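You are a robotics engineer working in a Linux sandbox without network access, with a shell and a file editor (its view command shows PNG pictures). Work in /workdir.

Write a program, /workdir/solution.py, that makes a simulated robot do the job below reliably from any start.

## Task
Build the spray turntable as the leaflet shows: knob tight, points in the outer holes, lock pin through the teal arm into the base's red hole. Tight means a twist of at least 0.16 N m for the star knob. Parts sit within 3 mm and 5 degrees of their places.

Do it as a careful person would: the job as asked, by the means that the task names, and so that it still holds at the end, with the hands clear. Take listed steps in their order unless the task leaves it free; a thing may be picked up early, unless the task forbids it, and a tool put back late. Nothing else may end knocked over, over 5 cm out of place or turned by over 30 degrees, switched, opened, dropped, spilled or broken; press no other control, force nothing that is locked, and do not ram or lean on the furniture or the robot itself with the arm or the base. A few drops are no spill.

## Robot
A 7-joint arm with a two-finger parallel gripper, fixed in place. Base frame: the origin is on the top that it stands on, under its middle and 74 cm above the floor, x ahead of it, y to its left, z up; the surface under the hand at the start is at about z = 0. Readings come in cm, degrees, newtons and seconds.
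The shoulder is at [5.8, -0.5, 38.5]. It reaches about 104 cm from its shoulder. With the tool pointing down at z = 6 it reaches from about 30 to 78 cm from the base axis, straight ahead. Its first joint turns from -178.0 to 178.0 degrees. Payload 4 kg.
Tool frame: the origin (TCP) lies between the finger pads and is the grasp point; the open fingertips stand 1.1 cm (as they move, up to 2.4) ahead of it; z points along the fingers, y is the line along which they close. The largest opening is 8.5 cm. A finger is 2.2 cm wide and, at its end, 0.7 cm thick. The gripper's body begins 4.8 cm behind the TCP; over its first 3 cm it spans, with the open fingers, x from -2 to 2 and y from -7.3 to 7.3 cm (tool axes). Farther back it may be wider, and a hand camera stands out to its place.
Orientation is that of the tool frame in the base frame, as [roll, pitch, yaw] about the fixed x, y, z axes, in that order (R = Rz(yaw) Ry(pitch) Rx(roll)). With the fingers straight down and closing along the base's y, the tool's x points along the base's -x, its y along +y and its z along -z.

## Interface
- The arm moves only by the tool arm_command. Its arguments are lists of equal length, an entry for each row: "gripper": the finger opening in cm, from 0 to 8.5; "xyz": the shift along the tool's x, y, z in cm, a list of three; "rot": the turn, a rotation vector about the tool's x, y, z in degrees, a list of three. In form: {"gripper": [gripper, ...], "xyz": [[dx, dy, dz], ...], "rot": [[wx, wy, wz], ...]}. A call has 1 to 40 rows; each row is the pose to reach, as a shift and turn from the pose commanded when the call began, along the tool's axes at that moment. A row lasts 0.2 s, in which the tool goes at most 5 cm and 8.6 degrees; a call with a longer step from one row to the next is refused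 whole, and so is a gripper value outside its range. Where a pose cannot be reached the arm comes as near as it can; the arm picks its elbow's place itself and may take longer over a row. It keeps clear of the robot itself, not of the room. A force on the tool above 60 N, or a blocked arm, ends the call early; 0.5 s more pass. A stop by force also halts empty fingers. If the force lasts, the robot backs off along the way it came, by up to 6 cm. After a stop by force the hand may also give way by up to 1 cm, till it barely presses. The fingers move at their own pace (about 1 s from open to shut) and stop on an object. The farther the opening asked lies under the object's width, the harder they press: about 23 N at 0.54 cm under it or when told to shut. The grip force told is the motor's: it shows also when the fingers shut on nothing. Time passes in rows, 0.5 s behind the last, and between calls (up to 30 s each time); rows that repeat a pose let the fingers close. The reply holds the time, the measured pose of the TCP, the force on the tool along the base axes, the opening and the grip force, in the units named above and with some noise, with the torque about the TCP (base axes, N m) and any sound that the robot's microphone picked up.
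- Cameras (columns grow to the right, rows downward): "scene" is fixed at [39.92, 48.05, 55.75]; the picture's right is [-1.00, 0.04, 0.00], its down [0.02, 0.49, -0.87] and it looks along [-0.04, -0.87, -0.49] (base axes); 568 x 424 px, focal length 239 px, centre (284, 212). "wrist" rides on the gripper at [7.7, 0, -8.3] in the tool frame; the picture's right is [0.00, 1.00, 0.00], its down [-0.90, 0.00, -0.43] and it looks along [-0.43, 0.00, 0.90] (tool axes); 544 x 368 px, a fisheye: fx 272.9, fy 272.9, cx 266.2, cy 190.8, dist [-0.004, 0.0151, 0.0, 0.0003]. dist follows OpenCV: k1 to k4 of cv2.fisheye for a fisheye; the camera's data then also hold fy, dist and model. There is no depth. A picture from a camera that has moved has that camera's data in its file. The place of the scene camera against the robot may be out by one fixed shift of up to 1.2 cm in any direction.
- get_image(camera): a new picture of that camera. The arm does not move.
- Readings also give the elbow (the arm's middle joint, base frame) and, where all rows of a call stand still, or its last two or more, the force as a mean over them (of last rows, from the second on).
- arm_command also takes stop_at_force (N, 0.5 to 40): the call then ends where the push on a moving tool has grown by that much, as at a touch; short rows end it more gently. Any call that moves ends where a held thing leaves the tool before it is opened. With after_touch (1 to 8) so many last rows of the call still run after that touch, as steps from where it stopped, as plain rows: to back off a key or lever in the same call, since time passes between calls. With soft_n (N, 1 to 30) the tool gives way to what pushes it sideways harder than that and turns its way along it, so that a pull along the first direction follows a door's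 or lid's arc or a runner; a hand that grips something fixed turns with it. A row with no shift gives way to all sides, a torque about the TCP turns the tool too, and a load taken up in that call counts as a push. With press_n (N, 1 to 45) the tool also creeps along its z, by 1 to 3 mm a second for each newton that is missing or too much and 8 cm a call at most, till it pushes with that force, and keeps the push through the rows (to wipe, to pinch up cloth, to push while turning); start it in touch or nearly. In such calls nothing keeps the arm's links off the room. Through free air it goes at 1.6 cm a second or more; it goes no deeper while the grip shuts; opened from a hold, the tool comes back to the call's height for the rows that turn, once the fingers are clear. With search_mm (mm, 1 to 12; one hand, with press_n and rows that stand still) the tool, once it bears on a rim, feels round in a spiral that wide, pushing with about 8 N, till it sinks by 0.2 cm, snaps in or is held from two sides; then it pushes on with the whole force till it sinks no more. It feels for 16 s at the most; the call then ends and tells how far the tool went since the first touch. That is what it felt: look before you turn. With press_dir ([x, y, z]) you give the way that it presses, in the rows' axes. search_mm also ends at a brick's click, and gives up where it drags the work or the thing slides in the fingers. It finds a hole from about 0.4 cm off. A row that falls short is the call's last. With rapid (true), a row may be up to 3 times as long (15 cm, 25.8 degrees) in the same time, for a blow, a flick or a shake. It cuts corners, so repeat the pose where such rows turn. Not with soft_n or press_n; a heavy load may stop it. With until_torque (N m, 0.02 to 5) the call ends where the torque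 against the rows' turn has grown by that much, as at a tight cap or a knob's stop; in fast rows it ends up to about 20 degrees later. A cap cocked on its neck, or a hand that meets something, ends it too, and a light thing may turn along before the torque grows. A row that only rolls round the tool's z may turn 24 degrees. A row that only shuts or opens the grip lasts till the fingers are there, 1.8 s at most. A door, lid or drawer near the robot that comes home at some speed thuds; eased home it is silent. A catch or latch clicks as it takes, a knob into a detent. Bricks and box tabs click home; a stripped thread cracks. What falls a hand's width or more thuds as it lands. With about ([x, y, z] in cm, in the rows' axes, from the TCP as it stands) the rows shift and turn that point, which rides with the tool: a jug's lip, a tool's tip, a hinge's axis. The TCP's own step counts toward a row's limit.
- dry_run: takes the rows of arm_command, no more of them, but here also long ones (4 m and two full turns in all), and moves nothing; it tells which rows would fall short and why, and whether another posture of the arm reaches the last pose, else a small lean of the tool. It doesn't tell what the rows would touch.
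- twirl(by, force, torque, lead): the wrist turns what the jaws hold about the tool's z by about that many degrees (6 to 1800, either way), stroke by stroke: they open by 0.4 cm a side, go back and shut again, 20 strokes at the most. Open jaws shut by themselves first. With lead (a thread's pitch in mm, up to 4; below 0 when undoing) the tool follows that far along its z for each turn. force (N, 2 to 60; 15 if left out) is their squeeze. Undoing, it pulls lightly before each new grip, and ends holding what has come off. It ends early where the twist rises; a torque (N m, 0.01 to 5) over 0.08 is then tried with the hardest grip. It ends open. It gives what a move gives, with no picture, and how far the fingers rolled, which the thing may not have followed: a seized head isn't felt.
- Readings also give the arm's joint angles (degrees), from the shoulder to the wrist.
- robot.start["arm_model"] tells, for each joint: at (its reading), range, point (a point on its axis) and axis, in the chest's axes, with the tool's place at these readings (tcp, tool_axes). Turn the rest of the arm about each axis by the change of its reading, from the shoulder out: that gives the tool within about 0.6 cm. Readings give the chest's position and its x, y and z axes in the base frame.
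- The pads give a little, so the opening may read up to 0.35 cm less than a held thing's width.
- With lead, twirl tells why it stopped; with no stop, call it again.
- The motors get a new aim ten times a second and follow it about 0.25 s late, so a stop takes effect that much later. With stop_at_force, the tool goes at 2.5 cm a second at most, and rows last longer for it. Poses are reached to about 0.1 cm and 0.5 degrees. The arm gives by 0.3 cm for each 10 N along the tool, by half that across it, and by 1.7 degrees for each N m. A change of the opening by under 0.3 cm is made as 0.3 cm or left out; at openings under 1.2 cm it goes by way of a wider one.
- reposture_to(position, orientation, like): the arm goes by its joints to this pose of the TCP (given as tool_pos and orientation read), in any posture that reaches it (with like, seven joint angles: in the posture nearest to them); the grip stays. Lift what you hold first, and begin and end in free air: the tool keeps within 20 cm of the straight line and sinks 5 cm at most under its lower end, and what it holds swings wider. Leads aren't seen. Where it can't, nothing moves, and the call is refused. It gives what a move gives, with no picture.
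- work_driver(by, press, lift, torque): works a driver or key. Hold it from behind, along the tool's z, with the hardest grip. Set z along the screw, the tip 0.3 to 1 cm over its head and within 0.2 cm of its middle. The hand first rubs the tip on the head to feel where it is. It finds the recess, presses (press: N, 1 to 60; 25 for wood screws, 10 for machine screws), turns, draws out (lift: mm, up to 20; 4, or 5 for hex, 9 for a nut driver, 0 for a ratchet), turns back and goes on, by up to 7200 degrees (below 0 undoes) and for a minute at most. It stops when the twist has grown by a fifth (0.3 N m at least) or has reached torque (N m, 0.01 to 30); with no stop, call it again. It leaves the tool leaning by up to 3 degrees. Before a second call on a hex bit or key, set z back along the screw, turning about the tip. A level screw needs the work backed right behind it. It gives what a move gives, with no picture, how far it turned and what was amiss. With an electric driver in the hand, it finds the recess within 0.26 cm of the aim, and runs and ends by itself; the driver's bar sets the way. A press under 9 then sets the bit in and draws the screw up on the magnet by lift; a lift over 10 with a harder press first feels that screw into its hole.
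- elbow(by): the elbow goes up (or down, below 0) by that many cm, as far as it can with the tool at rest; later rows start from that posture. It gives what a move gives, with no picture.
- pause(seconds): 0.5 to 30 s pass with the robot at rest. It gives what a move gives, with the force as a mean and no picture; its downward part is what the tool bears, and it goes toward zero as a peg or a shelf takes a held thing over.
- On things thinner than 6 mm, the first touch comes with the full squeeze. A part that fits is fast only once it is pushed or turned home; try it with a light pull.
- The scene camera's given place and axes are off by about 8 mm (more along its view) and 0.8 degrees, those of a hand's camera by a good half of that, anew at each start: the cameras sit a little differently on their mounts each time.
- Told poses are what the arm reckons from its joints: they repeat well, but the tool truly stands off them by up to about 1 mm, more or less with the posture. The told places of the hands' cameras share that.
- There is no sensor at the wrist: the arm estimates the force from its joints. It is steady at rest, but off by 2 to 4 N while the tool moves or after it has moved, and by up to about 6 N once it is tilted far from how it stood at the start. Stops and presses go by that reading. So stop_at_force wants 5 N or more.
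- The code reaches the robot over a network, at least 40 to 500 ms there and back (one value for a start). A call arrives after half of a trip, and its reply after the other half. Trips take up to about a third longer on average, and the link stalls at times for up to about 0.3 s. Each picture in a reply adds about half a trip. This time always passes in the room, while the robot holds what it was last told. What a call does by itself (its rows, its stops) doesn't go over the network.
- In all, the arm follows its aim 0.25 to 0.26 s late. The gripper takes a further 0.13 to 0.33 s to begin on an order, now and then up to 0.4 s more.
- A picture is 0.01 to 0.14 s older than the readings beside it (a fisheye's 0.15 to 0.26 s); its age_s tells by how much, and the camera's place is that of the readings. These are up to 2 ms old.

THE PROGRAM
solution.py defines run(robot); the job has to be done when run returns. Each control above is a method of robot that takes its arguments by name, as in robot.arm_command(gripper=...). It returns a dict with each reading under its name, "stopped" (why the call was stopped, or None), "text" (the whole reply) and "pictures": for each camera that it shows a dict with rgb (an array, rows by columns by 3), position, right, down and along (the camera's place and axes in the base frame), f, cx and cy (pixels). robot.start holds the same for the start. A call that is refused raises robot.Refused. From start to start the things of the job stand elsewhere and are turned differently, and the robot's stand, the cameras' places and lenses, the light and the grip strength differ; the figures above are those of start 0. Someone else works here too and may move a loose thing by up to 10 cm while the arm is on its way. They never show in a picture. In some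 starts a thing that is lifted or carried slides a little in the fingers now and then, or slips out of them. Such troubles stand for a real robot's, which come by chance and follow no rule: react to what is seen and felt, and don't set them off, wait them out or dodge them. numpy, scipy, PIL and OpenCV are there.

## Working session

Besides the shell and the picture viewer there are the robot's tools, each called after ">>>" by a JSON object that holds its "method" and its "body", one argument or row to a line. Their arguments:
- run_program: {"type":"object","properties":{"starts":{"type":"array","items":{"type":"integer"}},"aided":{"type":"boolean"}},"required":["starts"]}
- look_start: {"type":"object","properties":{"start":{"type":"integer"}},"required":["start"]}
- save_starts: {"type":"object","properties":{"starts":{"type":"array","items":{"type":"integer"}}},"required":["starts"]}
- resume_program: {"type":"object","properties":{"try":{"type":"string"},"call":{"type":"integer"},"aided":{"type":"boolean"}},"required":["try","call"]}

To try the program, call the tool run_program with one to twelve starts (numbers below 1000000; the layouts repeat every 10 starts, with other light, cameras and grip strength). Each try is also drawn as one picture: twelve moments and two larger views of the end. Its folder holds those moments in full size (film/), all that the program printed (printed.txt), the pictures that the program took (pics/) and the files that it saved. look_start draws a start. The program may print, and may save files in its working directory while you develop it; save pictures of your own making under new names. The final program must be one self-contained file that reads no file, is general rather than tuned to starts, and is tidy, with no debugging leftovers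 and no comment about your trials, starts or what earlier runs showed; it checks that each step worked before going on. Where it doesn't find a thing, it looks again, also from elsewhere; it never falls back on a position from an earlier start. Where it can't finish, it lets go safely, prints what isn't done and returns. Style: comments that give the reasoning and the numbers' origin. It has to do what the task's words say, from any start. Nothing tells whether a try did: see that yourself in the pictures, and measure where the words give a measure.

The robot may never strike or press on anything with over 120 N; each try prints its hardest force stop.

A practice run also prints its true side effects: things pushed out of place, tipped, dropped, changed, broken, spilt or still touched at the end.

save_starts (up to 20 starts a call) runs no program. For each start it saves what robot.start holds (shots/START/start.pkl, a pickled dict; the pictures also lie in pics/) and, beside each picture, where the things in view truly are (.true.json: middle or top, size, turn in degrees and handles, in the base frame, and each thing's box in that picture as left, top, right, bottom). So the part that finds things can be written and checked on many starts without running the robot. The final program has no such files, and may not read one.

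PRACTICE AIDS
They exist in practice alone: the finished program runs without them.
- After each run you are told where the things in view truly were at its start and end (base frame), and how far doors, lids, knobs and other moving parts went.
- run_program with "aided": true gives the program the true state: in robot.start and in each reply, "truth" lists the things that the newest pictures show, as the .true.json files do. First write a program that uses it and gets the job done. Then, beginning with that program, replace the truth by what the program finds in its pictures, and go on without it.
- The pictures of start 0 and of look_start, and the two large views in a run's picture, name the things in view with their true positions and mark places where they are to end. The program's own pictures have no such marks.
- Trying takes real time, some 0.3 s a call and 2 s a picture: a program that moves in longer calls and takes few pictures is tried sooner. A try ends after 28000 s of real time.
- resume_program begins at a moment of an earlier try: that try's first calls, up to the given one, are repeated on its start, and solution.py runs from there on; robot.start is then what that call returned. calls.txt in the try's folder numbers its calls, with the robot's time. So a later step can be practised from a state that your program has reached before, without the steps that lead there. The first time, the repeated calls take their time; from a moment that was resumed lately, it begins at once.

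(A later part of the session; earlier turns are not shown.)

```bash
cd /workdir; for r in 317 312 313; do echo == $r; grep -E "TRUTH|grip |turn_over|SETBACK|left the|insert|stopped|wooden arm (none|\[)" runs/044_start$r/log.txt | cut -c1-230; done
```

```text
== 317
        wooden arm [ 19.23  18.     0.9  132.45  -0.  ] err[ 0.13 -0.   -0.  ] a0.5 tilt0
  60 c30 grip [-3.04 -0.   -3.81 -0.   29.91] o4.0 False 
  79 c47 insert True [   0.04   -0.02    0.03 -360.11   -0.26] hand [ 64.02   9.75   2.68 299.86 -29.74] 
  98 c58 grip [14.95  0.   -1.59  0.    0.  ] o4.0 False 
 106 c63 TRUTH 0 [ 53.85  27.69  36.04 -60.14  45.  ] [([59.7, 17.5, 45.4], 120.0, 44)]
 111 c66 TRUTH 1 [ 58.46  19.69  36.02 -60.24 -44.5 ] [([63.1, 11.6, 24.2], 120.0, 46)]
 115 c69 TRUTH 3 [ 61.84  13.79  29.84 -60.16 -36.1 ] [([67.3, 4.3, 19.5], 120.0, 37)]
 120 c72 TRUTH 5 [ 67.43   4.03  18.38 -60.17 -18.1 ] [([74.1, -7.8, 11.9], 120.0, 19)]
 124 c75 TRUTH 7 [ 69.39   0.76   4.31 -60.2   -1.2 ] [([76.7, -12.2, 3.1], 120.0, 2)]
 131 c78 turn_over [ 61.88  13.73   0.9  299.84   0.  ] 
 131 c79 TRUTH end [ 69.41   0.55  11.6  -60.2   -2.3 ] [([76.9, -12.1, 3.0], 122.0, 1)]
        wooden arm [ 77.01 -12.     3.01 122.28  -0.89] err[0.11 0.1  0.01] a0.3 tilt1
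 189 c105 grip [ 3.97 -0.   -1.51  0.    0.89] o4.0 False 
 205 c121 insert True [   0.08    0.06    0.04 -360.12   -0.37] hand [ 59.77  17.17   2.51 300.02  -0.43] 
 222 c130 grip [15.03  0.   -1.45  0.    0.4 ] o4.0 False 
 244 c138 turn_over [ 61.84  13.85   0.9  299.87   0.  ] 
 244 c139 TRUTH end [ 69.35   0.74  11.62 -60.5   -2.3 ] [([77.1, -11.7, 3.0], 121.0, 1)]
        wooden arm none
== 312
        wooden arm [24.42 75.31  0.9  91.78  0.  ] err[0.02 0.11 0.  ] a-0.2 tilt0
  52 c22 grip [ 3.83  0.   -2.01 -0.   -5.  ] o4.01 False 
  73 c40 insert True [ 0.05  0.01  0.02  0.17 -0.04] hand [ 51.62  34.17   2.54 108.02   5.44] 
  90 c49 grip [15.02  0.   -1.55  0.    0.2 ] o4.01 False 
  96 c53 TRUTH 0 [ 55.28  22.63  36.03 107.63  45.  ] [([51.6, 34.1, 45.3], 108.0, 43)]
 102 c56 TRUTH 1 [ 52.4   31.52  36.02 108.14 -44.6 ] [([49.6, 40.0, 23.7], 108.0, 48)]
 106 c59 TRUTH 3 [ 50.45  37.98  29.82 107.86 -36.2 ] [([47.1, 48.2, 19.0], 108.0, 39)]
 110 c62 TRUTH 5 [ 46.96  48.65  18.37 107.7  -18.2 ] [([42.8, 61.5, 11.3], 108.0, 22)]
 115 c65 TRUTH 7 [ 45.93  52.27   4.26 107.89  -1.9 ] [([42.1, 64.1, 10.9], 108.0, 33)]
 117 c66    arm_c {'stop_at_force': 7} [45.86, 52.2, 3.45] F [-2.3, -1.3, 0.2] o 4.01 [50 72 -9 52 12 58 49] ["stopped in row 6: the force on the tool changed by as much as was asked; the commanded pose now lies on the row's line,
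 121 c68 turn_over [ 50.4   38.04   0.9  107.76  -0.  ] 
 121 c69 TRUTH end [ 45.78  52.36  12.   107.91  -1.8 ] [([47.2, 60.9, 4.0], 82.0, 105)]
        wooden arm none
== 313
        wooden arm [ 22.08   5.02   0.9  117.29  -0.  ] err[ 0.08 -0.08 -0.  ] a0.3 tilt0
  47 c22 grip [ 3.99  0.   -1.54 -0.    0.4 ] o3.99 False 
  61 c38 insert True [   0.05    0.02    0.01 -360.09   -0.2 ] hand [ 60.17  -6.14   2.48 288.08  -0.2 ] 
  75 c47 grip [15.04 -0.   -1.65 -0.   -0.3 ] o3.99 False 
  81 c51 TRUTH 0 [ 56.48   5.42  35.94 -72.14  44.6 ] [([59.7, -4.7, 23.0], 108.0, 53)]
  85 c54 TRUTH 1 [ 59.33  -3.35  36.02 -72.09 -45.2 ] [([55.5, 8.6, 24.9], -72.0, 140)]
  88 c57 TRUTH 3 [ 61.38  -9.89  29.93 -72.22 -36.  ] [([58.3, -0.1, 16.6], -72.0, 129)]
  92 c60 TRUTH 5 [ 64.79 -20.55  18.41 -72.1  -17.7 ] [([60.7, -7.8, 9.1], -72.0, 151)]
  95 c63 TRUTH 7 [ 66.04 -24.23   4.1  -72.    -2.  ] [([61.5, -10.1, 1.4], -72.0, 178)]
  97 c64    arm_c {'stop_at_force': 7} [66.09, -24.25, 3.14] F [0.0, 2.3, -1.6] o 3.99 [-17  71  14  55 -17  57 -40] ["stopped in row 6: the force on the tool changed by as much as was asked; the commanded pose now lies on the row
 100 c66 turn_over [ 61.43  -9.92   0.9  287.85   0.  ] 
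 100 c67 TRUTH end [ 66.08 -24.29  11.97 -72.01  -1.7 ] []
        wooden arm [ 22.09   5.01   0.9  117.27  -0.  ]
 143 c93 grip [ 4.02 -0.   -1.56  0.    0.3 ] o3.99 True 
 152 c108 insert True [  -0.     -0.06    0.   -360.12   -0.21] hand [ 60.16  -6.1    2.51 288.02  -0.09] 
 166 c117 grip [14.94 -0.   -1.54  0.    0.  ] o3.99 False 
 180 c123    arm_c {'stop_at_force': 7} [65.97, -24.35, 3.13] F [-2.8, 1.3, 0.1] o 3.99 [-17  71  14  55 -17  57 -41] ["stopped in row 6: the force on the tool changed by as much as was asked; the commanded pose now lies on the ro
 183 c125 turn_over [ 61.38  -9.97   0.9  287.83   0.  ] 
 183 c126 TRUTH end [ 65.97 -24.36  12.01 -72.31  -1.5 ] [([61.5, -10.3, 0.9], 108.0, 0)]
        wooden arm [ 22.07   5.02   0.9  117.32  -0.  ] err[ 0.07 -0.08 -0.  ] a0.3 tilt0
 225 c152 grip [ 4.02  0.   -1.56  0.    0.4 ] o3.99 False 
 237 c161 insert True [  -0.03    0.01   -0.02 -360.45   -0.04] hand [ 60.29  -6.57   2.52 287.55  -0.36] 
```

View /workdir/runs/044_start317/film.png

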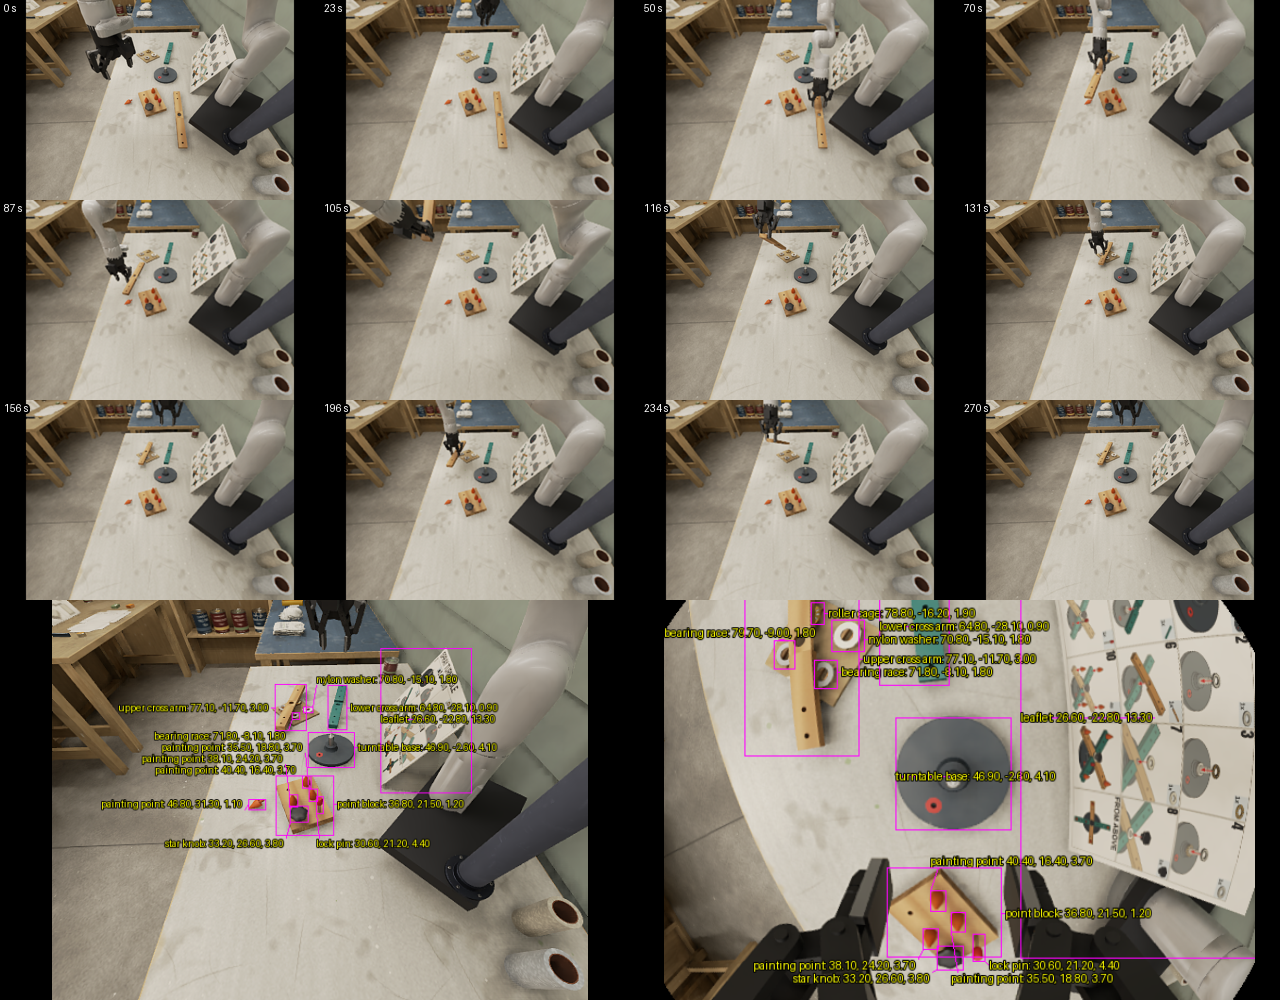

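```bash
cd /workdir; wc -l src/*.py; cat mk.sh; cat src/e_job.py
```

```text
  348 src/a_shapes.py
  342 src/b_vision.py
  352 src/c_ways.py
  105 src/d_arm.py
  742 src/e_job.py
 1889 total
#!/bin/bash
cd /workdir
{ cat src/a_shapes.py; echo; echo; cat src/b_vision.py; echo; echo; cat src/c_ways.py src/d_arm.py src/e_job.py; } | cat -s | python -c "
import sys,re
s=sys.stdin.read()
s=re.sub(r'\n\n(?=(def |class |@functools|# -{20}))', '\n\n\n', s)
s=re.sub(r'(# [^\n]*)\n\n\n(def |class )', r'\1\n\n\2', s)
sys.stdout.write(s)" > /dev/null
{ cat src/a_shapes.py; echo; echo; cat src/b_vision.py; echo; echo; cat src/c_ways.py src/d_arm.py src/e_job.py; } > clean.py
if [ "$1" = final ]; then cp clean.py solution.py; else cat clean.py dev/hook.py > solution.py; fi
python -c "import ast;ast.parse(open('solution.py').read())" && wc -l solution.py


# ---------------------------------------------------------------------------------------------
# The job.

ATTEMPTS = 9
SURE = 1.15       # likeness plus share of the outline; things in plain view reach 1.3 to 2
TOUCH = 7         # N; the force reading is off by up to 4 N while the arm moves
TWIST = 0.3       # N m; well over the 0.16 asked, as the wrist only estimates it
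PITCH = 1.25      # mm, of the M8 stud
STROKE = 120      # of the wrist on the knob; longer strokes swing the elbow far out
KNOB_TIGHT = CROSS_TOP + 0.45 + KNOB_DROP
KNOB_SET = KNOB_TIGHT + 0.85   # where it meets the thread, six turns higher


class Job:
    def __init__(self, robot):
        self.arm, self.bench = Arm(robot), Bench()
        self.base = self.bench.add(BASE)
        # Large and plain things come first: they carry the small ones, and can't be taken for them.
        for model in (BOARD, BLOCK, TEAL, WOOD, KNOB, PIN, POINT, POINT, POINT, POINT, NYLON, RACE, RACE, CAGE):
            self.bench.add(model)
        self.leaflet = self.bench.add(LEAFLET)
        self.board, self.block, self.teal, self.wood, self.knob = self.bench.things[2:7]
        self.perch, self.mount = np.zeros(3), np.zeros(6)
        self.load = None               # the thing in the hand
        self.grasp = self.hold = None  # its pose there: as it was gripped, and as last seen
        self.source = None             # the place that it came from
        self.unchecked = None          # (thing, seat): it left the hand there, and is yet to be seen
        self.mistakes = collections.deque(maxlen=2)   # the last finds, as (model, pose), that were of no use

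        # Seat heights follow from the hub's and the parts' thicknesses. A ring falls the last
        # bit, since the fingertips reach below it.
        self.lock_hole = Seat(self.teal, CROSS_TOP + 1.0, CROSS_TOP, 0.6, RED_HOLE)
        holes = [Seat(arm, CROSS_TOP + 0.6, CROSS_TOP, 0.8, side * OUTER_HOLE)
                 for arm in (self.teal, self.wood) for side in (1, -1)]

        def fitting(model, *seats):
            return functools.partial(self.install, model, seats)

        self.steps = {
            "lower bearing race": fitting(RACE, Seat(self.base, HUB_TOP + 0.2, STUD_TOP, 1.2)),
            "roller cage": fitting(CAGE, Seat(self.base, HUB_TOP + 0.65, STUD_TOP, 1.2)),
            "upper bearing race": fitting(RACE, Seat(self.base, HUB_TOP + 1.1, STUD_TOP, 1.2)),
            "teal arm": fitting(TEAL, Seat(self.base, CROSS_TOP - 0.9, STUD_TOP, turn=0)),
            "wooden arm": fitting(WOOD, Seat(self.teal, CROSS_TOP - 0.9, STUD_TOP, turn=90)),
            "nylon washer": fitting(NYLON, Seat(self.base, CROSS_TOP + 0.2, STUD_TOP, 0.45)),
            "star knob": fitting(KNOB, Seat(self.base, KNOB_SET, STUD_TOP)),
            "tightening the knob": self.tighten,
            "lock pin": fitting(PIN, self.lock_hole),
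            **{f"painting point {k}": fitting(POINT, *holes) for k in (1, 2, 3, 4)}}
        self.done = {}

    def all(self, model):
        return [thing for thing in self.bench.things if thing.model is model]

    def fitted(self):
        return [thing for thing in self.bench.things if thing.seat]

    def covers(self, thing):
        return [other for other in self.fitted() + [self.base] if other is not thing]

    def home(self, turn=0.0):
        """From here the hand camera sees the whole work place, and the hand clears the leaflet."""
        return np.array([*self.base.pose[:2], 35, bearing(self.base.pose) + turn, 10])

    # Looking ---------------------------------------------------------------------------------

    def view(self, picture):
        view = View(picture, self.perch, self.mount)
        view.hide(view.hand, finger_model(picture["opening"]).boxes)
        view.hide(np.zeros(5), STAND.boxes[1:])
        return view

    def look(self):
        """A picture of the hand camera. The load is measured in it, then blanked out."""
        view = self.view(self.arm.picture())
        if self.load:
            self.check_grip()
            self.measure_hold(view)
            view.hide(self.load.pose, self.load.model.boxes)
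        return view

    def find_base(self):
        """The fixed camera shows the base roughly; if the arm is in its way, the arm looks too."""
        pictures = [self.arm.robot.start["pictures"]["scene"]]
        for side in (0, 60, -60, None):
            found = [pair for picture in pictures
                     for pair in search(BASE, [View(picture)], (30, 0), 70, self.bench.known())]
            likely, self.base.pose = max(found, key=lambda pair: pair[0], default=(0, None))
            if likely > 0.62:
                return
            self.base.pose = None
            if side is not None:
                self.arm.reposture(np.array([*(SHOULDER + 38 * level(side))[:2], 40, side, 10]))
                pictures = [self.arm.picture("scene"), self.arm.picture()]
        raise Setback("the turntable's base is nowhere to be seen")

    def begin(self):
        """Calibrate the hand camera above the base, and find all things in the same pictures."""
        self.arm.move(at_height(self.arm.pose, max(self.arm.pose[2], 36)))
        self.find_base()
        self.arm.reposture(self.home())
        for shift in (0, 25, -25):
            pictures = []
            for turn, opening in ((0, 8.5), (60, 5.5), (-60, 2.4)):
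                self.arm.set_jaws(opening)
                self.arm.move(self.home(turn + shift))
                pictures.append(self.arm.picture())
            self.perch = np.mean([picture["perch"] for picture in pictures], 0)
            views = [View(picture, self.perch) for picture in pictures]
            found = search(BASE, views, self.base.pose, 14, [])
            self.base.pose = found[0][1] if found else self.base.pose
            self.mount, share = calibrate(views, self.base.pose)
            if share > 0.75:
                return self.take_stock(list(map(self.view, pictures)))
        raise Setback("the hand camera doesn't show the fingertips clearly")

    def survey(self, attempt=0):
        """Look all round from above; later attempts look from other places."""
        self.go_home()
        spot = moved(self.home(), *((0, 0), (-6, 0), (0, 12), (0, -12))[attempt % 4])
        views = []
        for turn in (0, 60, -60):
            self.travel([moved(spot, turn=turn + (0, 25, -25)[attempt % 3]), self.home(turn)])
            views.append(self.look())
        self.take_stock(views)
        return views

    def take_stock(self, views):
        pose, share = find_leaflet(views, self.base.pose)
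        if self.leaflet.pose is None or share > 0.75:
            self.leaflet.pose = pose
        for view in views:
            view.hide(self.leaflet.pose, LEAFLET.boxes[:-1], 0)
        self.track_turntable(views, 14)
        loose = [thing for thing in self.bench.things[2:-1] if not thing.seat and thing is not self.load]
        # What the load hides is taken to be still there.
        loose = [thing for thing in loose
                 if thing.pose is None or any(view.pixels(thing.pose[:3])[2] for view in views)]
        for thing in loose:
            thing.lose()
        for thing in loose:
            areas = [(self.base.pose, 70)]
            if thing.model in RINGS and self.board.pose is not None:
                areas.insert(0, (self.board.pose, 8))
            for middle, radius in areas:
                merit, pose = self.locate(thing, views, middle, radius, thing.last_seen)
                if merit > SURE:
                    thing.pose = pose
                    break
            if thing.pose is None and not thing.model.width:
                thing.pose = thing.last_seen

    def hover_over(self, place, height, turns=(0, 60, -60, 120, -120)):
        """Leaning by 10 degrees, the camera has the spot under the fingers in mid picture."""
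        return self.travel(np.array([*place[:2], height, bearing(place) + turn, lean])
                           for lean in (10, 30, -10) for turn in turns)

    def seek(self, thing):
        """Look for a missing part from closer by: first where it was, then all round the base."""
        self.mistakes.clear()
        holder = self.board if thing.model in RINGS else self.block
        places = [thing.last_seen, holder.pose, self.base.pose]
        places += [moved(self.base.pose, *shift[:2]) for shift in 27 * level(np.arange(0, 360, 45))]
        best = (0, None)
        for place in places:
            if place is not None and best[0] < SURE + 0.2 and self.hover_over(place, 18):
                view = self.look()
                view.hide(self.leaflet.pose, LEAFLET.boxes[:-1], 0)
                best = max(best, self.locate(thing, [view], place, 22), key=lambda option: option[0])
        if best[0] < SURE:
            raise Setback(f"no loose {thing.model.name} is to be seen")
        thing.pose = best[1]

    def locate(self, thing, views, middle, radius, last=None, model=None):
        """The best pose for a loose thing in this area, with its merit: likeness plus share."""
        model, others = model or thing.model, self.bench.known(thing)
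        seeds = [pose for likely, pose in search(model, views, middle, radius, others)[:4] if likely > 0.25]
        barred = [pose for kind, pose in self.mistakes if kind is model]
        barred += [other.pose for other in others if other.model is model]
        best = (0, None)
        for seed in seeds + ([] if last is None else [last]):
            pose, share = measure(model, seed, views, others)
            # From afar an upright point can pass for one that lies, so that needs more proof.
            merit = likeness(model, pose[None], views)[0] + share - 0.1 * (abs(pose[4]) > 45) * (1 + (pose[2] > 2))
            if merit > best[0] and all(np.linalg.norm(pose[:3] - other[:3]) > 1.2 for other in barred):
                best = merit, pose
        return best

    def track_turntable(self, views, radius=0):
        """Update the base, the cross, which turns freely, and all that is built in."""
        def marked(pose):
            return not self.teal.seat and any(likeness(RED_MARK, pose[None], [view])[0] > 0.7 for view in views)

        # While the red hole is hidden, the base keeps the heading that is known from before.
        found = [pose for _, pose in search(BASE, views, self.base.pose, radius, [])] if radius else []
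        starts = [*filter(marked, found), self.base.pose] + [np.append(pose[:3], self.base.pose[3:]) for pose in found]
        covers = self.fitted()
        # A load can hide the base. With under a quarter of its rim in view, the last measure stands.
        if sum(len(view.outline(BASE, self.base.pose, covers)[0]) for view in views) > 30:
            pose, share = best_fit(BASE, starts, views, (0.4, 0.4, 0, 5 * marked(starts[0]), 0), covers)
            if share < 0.45:
                raise Setback("the base is not where it was")
            self.base.pose = pose
        if self.teal.seat:
            middle = at_height(self.base.pose, self.teal.pose[2])
            poses = np.array([moved(middle, turn=turn) for turn in range(-90, 90, 2)])
            scores = likeness(TEAL, poses, views)
            if scores.max() > 0.2:
                start = poses[scores.argmax()]
                self.teal.pose = fit(TEAL, start, views, (0.1, 0.1, 0, 3, 0), self.covers(self.teal))[0]
        for model in (RACE, CAGE, WOOD, NYLON, KNOB, PIN, POINT):
            for thing in self.all(model):
                if thing.seat:
                    thing.pose = thing.seat.pose(thing.pose[3])

    def track(self, seat, view):
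        """Measure anew the thing that has this seat."""
        anchor = seat.anchor
        if seat.along:
            starts = [moved(anchor.pose, turn=turn) for turn in (0, 1.5, -1.5, 3, -3)]
            pose, share = best_fit(anchor.model, starts, [view], (0.15, 0.15, 0, 2, 0), self.covers(anchor))
            if share < 0.4:
                raise Setback("the cross is not where it was")
            anchor.pose = pose
        elif anchor.model:
            self.track_turntable([view])

    def spot(self, thing):
        """Measure a loose thing from close by; tell how far it lies from where it was thought."""
        view, model, before = self.look(), thing.model, thing.pose
        merit, pose = self.locate(thing, [view], before, 12 if model in BARS else 3, before)
        rivals = [self.locate(thing, [view], pose, 0.5, pose, other)[0] for other in RINGS
                  if merit and model in RINGS and other is not model]
        if merit < SURE or max(rivals, default=0) > merit + 0.15:
            if model not in BARS:
                self.mistakes.append((model, before))
            thing.lose()
            raise Setback(f"a close look shows no {model.name} where it was")
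        if model not in BARS and abs(pose[4]) < 3:
            period = model.period or 1e-9
            pose[3] -= period * round((pose[3] - before[3]) / period)
        thing.pose = pose if abs(wrap(pose[3] - before[3])) <= 90 else flipped(pose)
        thing.upside_down = model in BARS and shows_wrong_face(model, pose, view)
        if apart(pose, before) > 2:
            raise Setback(f"the {model.name} lies {apart(pose, before):.0f} cm from where it was")
        turn = np.linalg.norm(axes(thing.pose) - axes(before), axis=0)[0 if model.period else 2]
        return max(np.linalg.norm(pose[:3] - before[:3]), np.degrees(turn) / 8)

    def measure_hold(self, view):
        """The pads fix the load sideways, but it can slide and pivot between them."""
        model, pose = self.load.model, carried(view.hand, self.grasp)
        # The knob's lobes can roll on the pads too, and a long arm droops.
        turn, droop = {KNOB: (8, 1.5), TEAL: (1, 5.5), WOOD: (1, 5.5)}.get(model, (0, 1.5))
        near, share = fit(model, pose, [view], (0.15, 0.1, 0.08, turn, 1.5))
        if share < 0.8:
            # As a rule it slides straight down; any other way has to fit clearly better.
            starts = [moved(pose, up=-0.25 * k) for k in range(1, 6)]
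            sunk = best_fit(model, starts, [view], (0.06, 0.1, 0.25, turn, droop))
            starts = [polish(model, pose, [view], (0.3, 0, 0.3, 0, 5))[1]]
< truncated lines 280-458 >
...lf.bench.gaps(grip[None], hand_skin(model.width), thing).min() < 0.2)
        if self.lower(moved(grip, up=-sink), 10) > 0.25 + sink:
            raise Setback(f"the fingers met something beside the {model.name}")
        self.arm.set_jaws(0)
        width = self.arm.opening
        if abs(width - model.width) > (0.2 if model in RINGS else 0.5):
            self.arm.set_jaws(min(max(model.width, width) + SPARE, 8.5))
            raise Setback(f"the jaws shut to {width:.1f} cm, which is not the {model.name}'s width")
        self.load, self.source = thing, Seat(Thing(None, thing.pose), thing.pose[2], 4.0, 0.3, turn=0)
        self.grasp = self.hold = hold_of(self.arm.pose, thing.pose) * [1, 0, 1, 0, 1]

    def turn_over(self):
        """Lay the arm in the hand on a free strip of the table, take it by its end and turn it over."""
        thing = self.load
        strips = self.bench.strips(thing, self.base.pose, self.leaflet.pose[3])
        strips = list(itertools.islice((pose for pose in strips if self.arm.reaches(somersault(pose))), 8))
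        if not strips:
            raise Setback(f"the {thing.model.name} is upside down, and there is no room to turn it over")
        self.deliver([Seat(Thing(None, pose), pose[2], -0.5, 0.3, turn=0) for pose in strips])
        thing.pose = min(strips, key=lambda pose: apart(pose, thing.pose) + abs(wrap(2 * (pose - thing.pose)[3])) / 10)
        if not self.travel([moved(hand_for(thing.pose, END_HOLD), up=CARRY)]):
            raise Setback(f"there is no way to the {thing.model.name}'s end")
        self.grip(thing, END_HOLD)
        way = somersault(thing.pose)
        try:
            self.arm.move(*way[1:])
            self.lower(moved(way[-1], up=-1.5))
        finally:
            self.let_go()
            thing.pose = self.source.anchor.pose

    def nudge(self, thing):
        """Push a part that the fingers can't get round into the open; tell whether there was a way."""
        self.arm.jaws = 0
        for entry, start, end in itertools.islice(self.bench.pushes(thing), 40):
            for way in itertools.islice(self.routes(self.arm.pose, entry), 3):
                if self.arm.reaches(way + [start, end]):
                    self.arm.move(*way, (entry + start) / 2)
                    if self.lower(start, 10) < 0.25:
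                        self.arm.move(end, touch=10)
                        thing.pose = thing.pose + (self.arm.pose - start) * [1, 1, 0, 0, 0]
                        self.arm.move(start)
                    self.arm.move(entry)
                    return True
        return False

    def check_grip(self):
        if self.arm.opening < self.load.model.width - 0.9:
            thing, self.load = self.load, None
            thing.pose = carried(self.arm.pose, self.hold)
            # Lost right over its seat, it may have fallen into place.
            if self.unchecked and apart(thing.pose, self.unchecked[1].pose(0)) > 3:
                self.unchecked = None
            thing.lose()
            raise Setback(f"the {thing.model.name} has left the fingers")

    def deliver(self, seats):
        """Carry the load over one of the seats, put it in and let go."""
        thing = self.load
        # After two misses the pictures are taken to be a little off, and the aim is varied.
        for aside in ((0, 0), (0, 0), (-0.12, 0), (0.12, 0), (0, 0.12), (0, -0.12)):
            way, seat, fall = next((option for option in self.deliveries(thing, self.arm.pose, self.hold, seats)
                                    if self.arm.reaches(option[0])), (None, None, None))
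            if way is None:
                # What is not lifted yet stays where it lies: pulled straight up, it might lever on another part.
                if np.linalg.norm(carried(self.arm.pose, self.hold)[:3] - self.source.anchor.pose[:3]) < 0.5:
                    self.let_go()
                raise Setback(f"there is no way to the {thing.model.name}'s place with this grip")
            self.unchecked = (thing, seat) if seat.anchor.model else None
            self.arm.move(*way[:-1])
            hand = self.line_up(seat, carried(way[-1], self.hold)[3], fall)
            if hand is not None:
                hand, above = moved(hand, *aside), self.arm.pose[2]
                self.arm.move(at_height(hand, above - 2.5 * bool(seat.along)))
                if (self.lock if seat is self.lock_hole else self.insert)(hand) and self.straighten(seat):
                    self.let_go()
                    # A hand that leans steeply may only get out the way that it came.
                    if not any(self.routes(self.arm.pose, self.home())):
                        self.arm.move(*way[-2:0:-1])
                    return
                self.arm.move(at_height(self.arm.pose, above))
                self.look()
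        raise Setback(f"the {thing.model.name} doesn't go in")

    def line_up(self, seat, heading, fall):
        """Bring the load just over its seat. Returns the hand's pose for letting go, or None if
        the load has slid so far that the way has to be planned anew."""
        planned = self.hold
        # From lower down a peg would hide its hole.
        hover = seat.mouth + (3.2 if seat.along else 0.7) - self.load.model.skin[:, 2].min()
        for round_ in range(4):
            # The load and its seat are measured in one picture, so that the arm's own errors cancel.
            self.track(seat, self.look())
            above, hand = (hand_for(at_height(seat.pose(heading), z), self.hold) for z in (hover, seat.height + fall))
            if (np.abs(self.hold - planned) > [0.5, 1, 0.5, 9, 5]).any() or np.isinf(strain(hand, 1.5)):
                return None
            if round_ and (np.abs(wrap(above - self.arm.pose)) < [0.15, 0.15, 0.9, 3, 3]).all():
                break
            self.arm.move(above)
        return hand

    def insert(self, hand):
        """Lower the load into its seat; tell whether it went all the way."""
        # The knob would topple if it were let go above the thread, so it goes on down till it touches.
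        past = 0.7 * (self.load.model is KNOB)
        if self.lower(moved(hand, up=-past)) < 0.25 + past:
            return True
        # The notches catch at two heights. An arm is gripped off its middle, so a firm push would tip it.
        # The long pin would only pivot in the pads: it has to be aimed anew.
        for _ in range(0 if self.load.model is PIN else 3):
            self.arm.feel_in(3 if self.load.model in BARS else 8)
            if self.lower(at_height(self.arm.pose, hand[2])) < 0.25:
                return True
        return False

    def straighten(self, seat):
        """An arm that catches pivots in the pads and lets the hand go on down, which only a picture
        shows. If it is a little askew, level it and push it home; tell whether it then lies right."""
        if self.load.model not in BARS or not seat.anchor.model:
            return True
        self.look()
        x, y, z, heading, lean = self.load.pose
        if 1.5 < abs(lean) < 6:
            self.lower(hand_for(np.array([x, y, seat.height, heading, 0]), self.hold), 10)
            self.look()
        return abs(self.load.pose[4]) < 3 and self.load.pose[2] < seat.height + 0.3

    def lock(self, hand):
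        """Put the pin through the teal arm, swing the cross with it and feel for the red hole."""
        through = hand[2] + DISC_TOP + 0.5 - (carried(hand, self.hold)[2] - PIN_DROP)
        if not self.insert(at_height(hand, through)):
            return False
        start, axis = at_height(self.arm.pose, through), self.base.pose
        pin, swung = carried(start, self.hold)[:3] - axis[:3], 0
        off = wrap(axis[3] - self.teal.pose[3])

        def swing(angle):
            return start + [*(Rotation.from_euler("z", angle, degrees=True).apply(pin) - pin), 0, 0]

        # The pin's tip finds the hole from 0.15 cm off, which is 1.6 degrees of the cross.
        for angle in off + 2.5 * np.array([0, 1, -1, 2, -2, 3, -3, 4, -4, 5, -5]):
            self.arm.move(*map(swing, np.linspace(swung, angle, int(abs(angle - swung) / 8) + 2)), touch=12)
            for bar in (self.teal, self.wood):
                bar.pose = moved(bar.pose, turn=angle - swung)
            swung = angle
            if self.lower(at_height(self.arm.pose, hand[2])) < 0.4:
                return True
            self.arm.move(at_height(self.arm.pose, through))
        return False

    def let_go(self):
        thing, self.load = self.load, None
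        thing.pose = carried(self.arm.pose, self.hold)
        self.arm.set_jaws(thing.model.width + SPARE - 0.3)
        self.arm.move(moved(self.arm.pose, up=max(4, CARRY + 2.5 - self.arm.pose[2])))

    def put_back(self):
        """Return the load to where it came from, or else set it down on a free spot of the table."""
        try:
            self.deliver([self.source])
        except Setback:
            if self.load:
                self.set_down()
        self.unchecked = None

    def set_down(self):
        self.rise()
        skin = self.skin()
        spots = [self.base.pose[:3] + distance * level(side) for distance in (16, 24, 32) for side in range(0, 360, 30)]
        hands = np.array([[*spot, bearing(spot) + turn, 0] for spot in spots for turn in (0, 45, -45, 90, -90)])
        hands[:, 2] -= skin[:, 2].min()
        free = (self.bench.gaps(hands, skin, self.load)[:, 1:].min(1) > 1.3) & np.isfinite(strain(hands))
        if not self.travel(moved(hand, up=CARRY) for hand in hands[free]):
            raise Setback(f"there is no room to set the {self.load.model.name} down")
        self.lower(at_height(self.arm.pose, hands[0, 2]))
        self.let_go()

    # The steps -------------------------------------------------------------------------------

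    def accept(self):
        """The part that left the hand at a seat, if it is seen to sit there."""
        (thing, seat), known = self.unchecked, self.unchecked[0].pose
        thing.seat, thing.pose = seat, seat.pose((thing.last_seen if known is None else known)[3])
        good = False
        try:
            good = self.confirm(thing)
            self.unchecked = None
        finally:
            if not good:
                thing.seat = None
                thing.lose()
        if not good:
            raise Setback(f"the {thing.model.name} is not seen in its place")
        return thing

    def install(self, model, seats):
        seats = [seat for seat in seats if all(thing.seat is not seat for thing in self.fitted())]
        loose = [thing for thing in self.all(model) if not thing.seat]
        if self.load and self.load.model is not model:
            self.put_back()
        # The bare hub looks much like a race: a part is only looked for in its seat if it is nowhere else.
        if not self.load and (not self.unchecked or all(
                thing.pose is not None and apart(thing.pose, self.unchecked[1].pose(0)) > 3 for thing in loose)):
            # A point that lies needs the most room to be put in, so it gets the first choice.
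            thing = min(loose, key=lambda thing: (
                np.inf if thing.pose is None else apart(thing.pose, self.base.pose) - abs(thing.pose[4])))
            if thing.pose is None:
                self.seek(thing)
            if model in BARS:
                for other in self.bench.covered(self.base.pose):
                    self.park(other)
            self.pick(thing, seats)
        if self.load and self.load.upside_down:
            self.turn_over()
            raise Setback(f"the {model.name} lay upside down and had to be turned over")
        if self.load:
            self.deliver(seats)
        return self.accept()

    def tighten(self):
        """Take the knob anew, squarely, and turn it until the twist rises."""
        knob = self.knob
        self.arm.jaws = KNOB.width + SPARE
        # This grip is deep enough for the knob's whole way down the thread.
        height = KNOB_TIGHT - KNOB.bite + tip_reach(KNOB.width)
        grip = np.array([*self.base.pose[:2], height, bearing(self.base.pose), 0])
        if not self.travel([moved(grip, up=4)]):
            raise Setback("there is no way to the knob")
        self.track_turntable([self.look()])
        grip[:2] = self.base.pose[:2]
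        self.arm.move(moved(grip, up=4))
        if self.lower(grip, 10) > 0.25:
            raise Setback("the fingers met something beside the knob")
        for _ in range(8 * 360 // STROKE):
            self.arm.move(moved(grip, turn=STROKE / 2))
            if self.arm.twist(STROKE, TWIST, PITCH):
                break
        else:
            raise Setback("the knob turns without getting tight")
        self.arm.move(moved(self.arm.pose, up=4.5))
        knob.seat = Seat(self.base, KNOB_TIGHT, STUD_TOP)
        if not self.confirm(knob):
            raise Setback("the knob is not down on the washer")
        return knob

    def recover(self, attempt):
        if self.load:
            try:
                self.check_grip()
            except Setback as trouble:
                print(f"  {trouble}")
        self.rise()
        if self.load and attempt % 2:
            self.put_back()
        self.survey(attempt)

    def persist(self, name):
        for attempt in range(ATTEMPTS):
            try:
                if attempt:
                    self.recover(attempt - 1)
                self.done[name] = self.steps[name]()
                return
            except Setback as trouble:
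                print(f"{name}: {trouble}")
        raise Setback(f"{name} failed {ATTEMPTS} times")

    def build(self):
        self.begin()
        self.make_room()
        for _ in range(2):
            for name in self.steps:
                if name not in self.done:
                    self.persist(name)
            # The pin and the points only stand in their holes: a last look shows that they still do.
            views = self.survey()
            for name, thing in list(self.done.items()):
                if thing.model in (PIN, POINT) and not (self.sits(thing, views) or self.confirm(thing)):
                    thing.seat = None
                    thing.lose()
                    del self.done[name]
            if len(self.done) == len(self.steps):
                return

    def withdraw(self):
        """End with an empty hand, clear of the work."""
        if self.load:
            self.rise()
            self.put_back()
        if self.leaflet.pose is not None and self.arm.pose[2] < 30:
            self.rise()
            self.travel([self.home()])


def run(robot):
    job = Job(robot)
    for part in (job.build, job.withdraw):
        try:
            part()
        except Setback as trouble:
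            print(f"Stopped: {trouble}.")
    left = [name for name in job.steps if name not in job.done]
    print("Not done: " + ", ".join(left) + "." if left else "The turntable is built.")
```

```bash
cd /workdir; sed -n 278,462p src/e_job.py
```

```text
        pose, share = fit(model, place, views, (0.1, 0.1, 0.3, 3 * bool(model.period), 0), self.covers(thing))
        return (share > 0.55 and share + likeness(model, pose[None], views)[0] > SURE
                and np.all(np.abs(pose - place)[:4] < [0.4, 0.4, 0.33, 10]))

    def confirm(self, thing):
        """See that the part is in its seat, if need be from other sides too."""
        for turns in (None, (60, 120), (-60, -120), (0,)):
            if self.hover_over(thing.pose, 16, turns) if turns else apart(self.arm.pose, thing.pose) < 12:
                view = self.look()
                self.track(thing.seat, view)
                if self.sits(thing, [view]):
                    return True
        return False

    # Handling --------------------------------------------------------------------------------

    def skin(self):
        return whole_skin(self.load.model.width, self.load, self.hold) if self.load else hand_skin(self.arm.jaws)

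    def routes(self, start, goal, thing=None):
        if self.load:
            return self.bench.routes(start, goal, self.load.model.width, self.load, self.hold, self.home())
        opening = thing.model.width + SPARE if thing else self.arm.jaws
        return self.bench.routes(start, goal, opening, thing, None, self.home())

    def travel(self, hands):
        """Go to the first of these poses that has room and can be reached; tell whether there was one."""
        skin = self.skin()
        for hand in hands:
            if self.bench.gaps(hand[None], skin, self.load).min() > 0.7:
                for way in itertools.islice(self.routes(self.arm.pose, hand), 3):
                    if self.arm.reaches(way):
                        self.arm.move(*way)
                        return True
        return False

    def go_home(self):
        if not self.travel([self.home()]) or self.arm.contorted():
            self.arm.reposture(self.home())

    def lower(self, hand, force=TOUCH):
        """Go down gently; tell how far above the pose a touch ended that."""
        self.arm.move(hand, touch=force)
        return self.arm.pose[2] - hand[2]

    def rise(self):
        """Go up to carrying height. With a joint at its end, the hand has to lean or slide first."""
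        hand, skin, hold = self.arm.pose, self.skin(), self.hold if self.load else None
        opening = self.load.model.width if self.load else self.arm.jaws
        room = np.minimum(self.bench.gaps(hand[None], skin, self.load), 0.2) - 0.1
        for ahead, lean in itertools.product((0, 3, -3), (0, -10, 10, -20, 20)):
            start = moved(hand, ahead, up=0.5 * bool(ahead or lean), lean=lean)
            way = self.bench.way_up(start, opening, self.load, hold) or [start, moved(start, up=6)]
            if (self.bench.gaps(start[None], skin, self.load) > room).all() and self.arm.reaches(way):
                return self.arm.move(*way)
        self.arm.move(moved(hand, up=6))

    def make_room(self):
        """Where the cross would hit the leaflet, nudge that back, by well under the 5 cm allowed."""
        leaflet = self.leaflet.pose
        cross = np.vstack([to_local(leaflet, to_world(moved(self.base.pose, up=CROSS_TOP - 0.9, turn=turn), TEAL.skin))
                           for turn in (0, 90)])
        gap = np.min(cross[:, 0] - SHEET[0] * cross[:, 2] / SHEET[2], where=np.abs(cross[:, 1]) < 22, initial=9)
        if gap > 0.8:
            return
        self.arm.set_jaws(2.4)
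        # Fingertips 3 cm over the table meet the sheet when the TCP is 0.4 cm behind its lower edge.
        if self.travel(moved(leaflet, 3.5, up=5.4, turn=turn) for turn in (0, 180)):
            start = self.arm.pose
            self.arm.move(start - [*(3.9 + min(2 - gap, 3.2)) * level(leaflet[3]), 0, 0], touch=20)
            self.arm.move(start)
            self.survey()

    def deliveries(self, thing, hand, hold, seats):
        """Ways on which a thing, so held, gets to one of the seats, as (way, seat, fall)."""
        for landing, seat, fall in self.bench.landings(thing, hold, seats, thing is self.load)[:10]:
            ways = self.bench.routes(hand, landing, thing.model.width, thing, hold, self.home())
            for way in itertools.islice(ways, 3):
                yield way, seat, fall

    def plan(self, thing, seats, barred):
        """A way to a grip from which the thing can be taken to one of the seats, and its hold; or None.
        The kinds of hold that fit none of the seats are added to the barred ones."""
        tried = collections.Counter()
        for hand, hold in self.bench.grips(thing, barred):
            # Grips that hold the thing alike land alike: a few of each kind are enough.
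            kind = kind_of(hold)
            tried[kind] += 1
            if kind in barred or tried[kind] > 3:
                continue
            if not self.bench.landings(thing, hold, seats):
                barred.add(kind)
                continue
            approach = None
            for onward, _, _ in self.deliveries(thing, hand, hold, seats):
                approach = approach or next(filter(self.arm.reaches, itertools.islice(
                    self.routes(self.arm.pose, hand, thing), 3)), None)
                if not approach:
                    break
                if self.arm.reaches(approach + onward):
                    return approach, hold
            if len(tried.keys() - barred) > 60:
                break

    def berths(self, thing, seats):
        """Places on the table that a part can be brought to, and from there to one of the seats, if any."""
        here, barred = thing.pose, set()

        def leads_on(pose):
            thing.pose = pose
            onward = not seats or self.plan(thing, seats, barred)
            thing.pose = here
            return onward

        poses = filter(leads_on, itertools.islice(self.bench.berths(thing, self.base.pose), 900))
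        for _ in range(5 * any(self.bench.grips(thing, ()))):
            berths = [Seat(Thing(None, pose), pose[2], -0.5, 0.3, turn=0) for pose in itertools.islice(poses, 6)]
            if berths and self.plan(thing, berths, set()):
                return berths

    def park(self, thing, seats=()):
        """Set a part down in a better place; tell whether there was one."""
        berths = self.berths(thing, seats)
        if berths:
            self.pick(thing, berths)
            self.deliver(berths)
        return bool(berths)

    def pick(self, thing, seats):
        model = thing.model
        # From low down, a hand that leans steeply has no direct way to most grips.
        if abs(self.arm.pose[4]) > 45 or self.arm.contorted():
            self.go_home()
        for _ in range(7):
            way, hold = self.plan(thing, seats, set()) or (None, None)
            if way:
                thing.pose = carried(way[-1], hold)
                self.arm.jaws = model.width + SPARE
                self.arm.move(*way[:-1])
                if self.spot(thing) < 0.6:
                    break
            elif not (seats[0].anchor.model and self.park(thing, seats) or self.nudge(thing)):
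                self.mistakes.append((model, thing.pose))
                thing.lose()
                raise Setback(f"there is no way to take the {model.name} to its place from where it lies")
        else:
            raise Setback(f"no grip on the {model.name} stands a closer look")
        self.grip(thing, hold)

    def grip(self, thing, hold):
        model = thing.model
        # The last looks come when the fingertips are just above the thing.
        rise = 0.8 + model.bite + (model.width / 2 if abs(thing.pose[4]) > 45 else model.skin[:, 2].max())
        for _ in range(3):
            self.arm.move(moved(hand_for(thing.pose, hold), up=rise))
            if self.spot(thing) < 0.3:
                break
        else:
            raise Setback(f"the {model.name} is not found twice in the same place")
        grip = hand_for(thing.pose, hold)
        self.arm.move(moved(grip, up=rise))
        # A ring that lies flat on its ground is so low that the fingertips have to brush that ground.
        sink = 0.22 * (model in RINGS and self.bench.gaps(grip[None], hand_skin(model.width), thing).min() < 0.2)
        if self.lower(moved(grip, up=-sink), 10) > 0.25 + sink:
            raise Setback(f"the fingers met something beside the {model.name}")
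        self.arm.set_jaws(0)
        width = self.arm.opening
        if abs(width - model.width) > (0.2 if model in RINGS else 0.5):
            self.arm.set_jaws(min(max(model.width, width) + SPARE, 8.5))
            raise Setback(f"the jaws shut to {width:.1f} cm, which is not the {model.name}'s width")
        self.load, self.source = thing, Seat(Thing(None, thing.pose), thing.pose[2], 4.0, 0.3, turn=0)
        self.grasp = self.hold = hold_of(self.arm.pose, thing.pose) * [1, 0, 1, 0, 1]

    def turn_over(self):
        """Lay the arm in the hand on a free strip of the table, take it by its end and turn it over."""
        thing = self.load
        strips = self.bench.strips(thing, self.base.pose, self.leaflet.pose[3])
        strips = list(itertools.islice((pose for pose in strips if self.arm.reaches(somersault(pose))), 8))
        if not strips:
            raise Setback(f"the {thing.model.name} is upside down, and there is no room to turn it over")
        self.deliver([Seat(Thing(None, pose), pose[2], -0.5, 0.3, turn=0) for pose in strips])
        thing.pose = min(strips, key=lambda pose: apart(pose, thing.pose) + abs(wrap(2 * (pose - thing.pose)[3])) / 10)
        if not self.travel([moved(hand_for(thing.pose, END_HOLD), up=CARRY)]):
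            raise Setback(f"there is no way to the {thing.model.name}'s end")
        self.grip(thing, END_HOLD)
```

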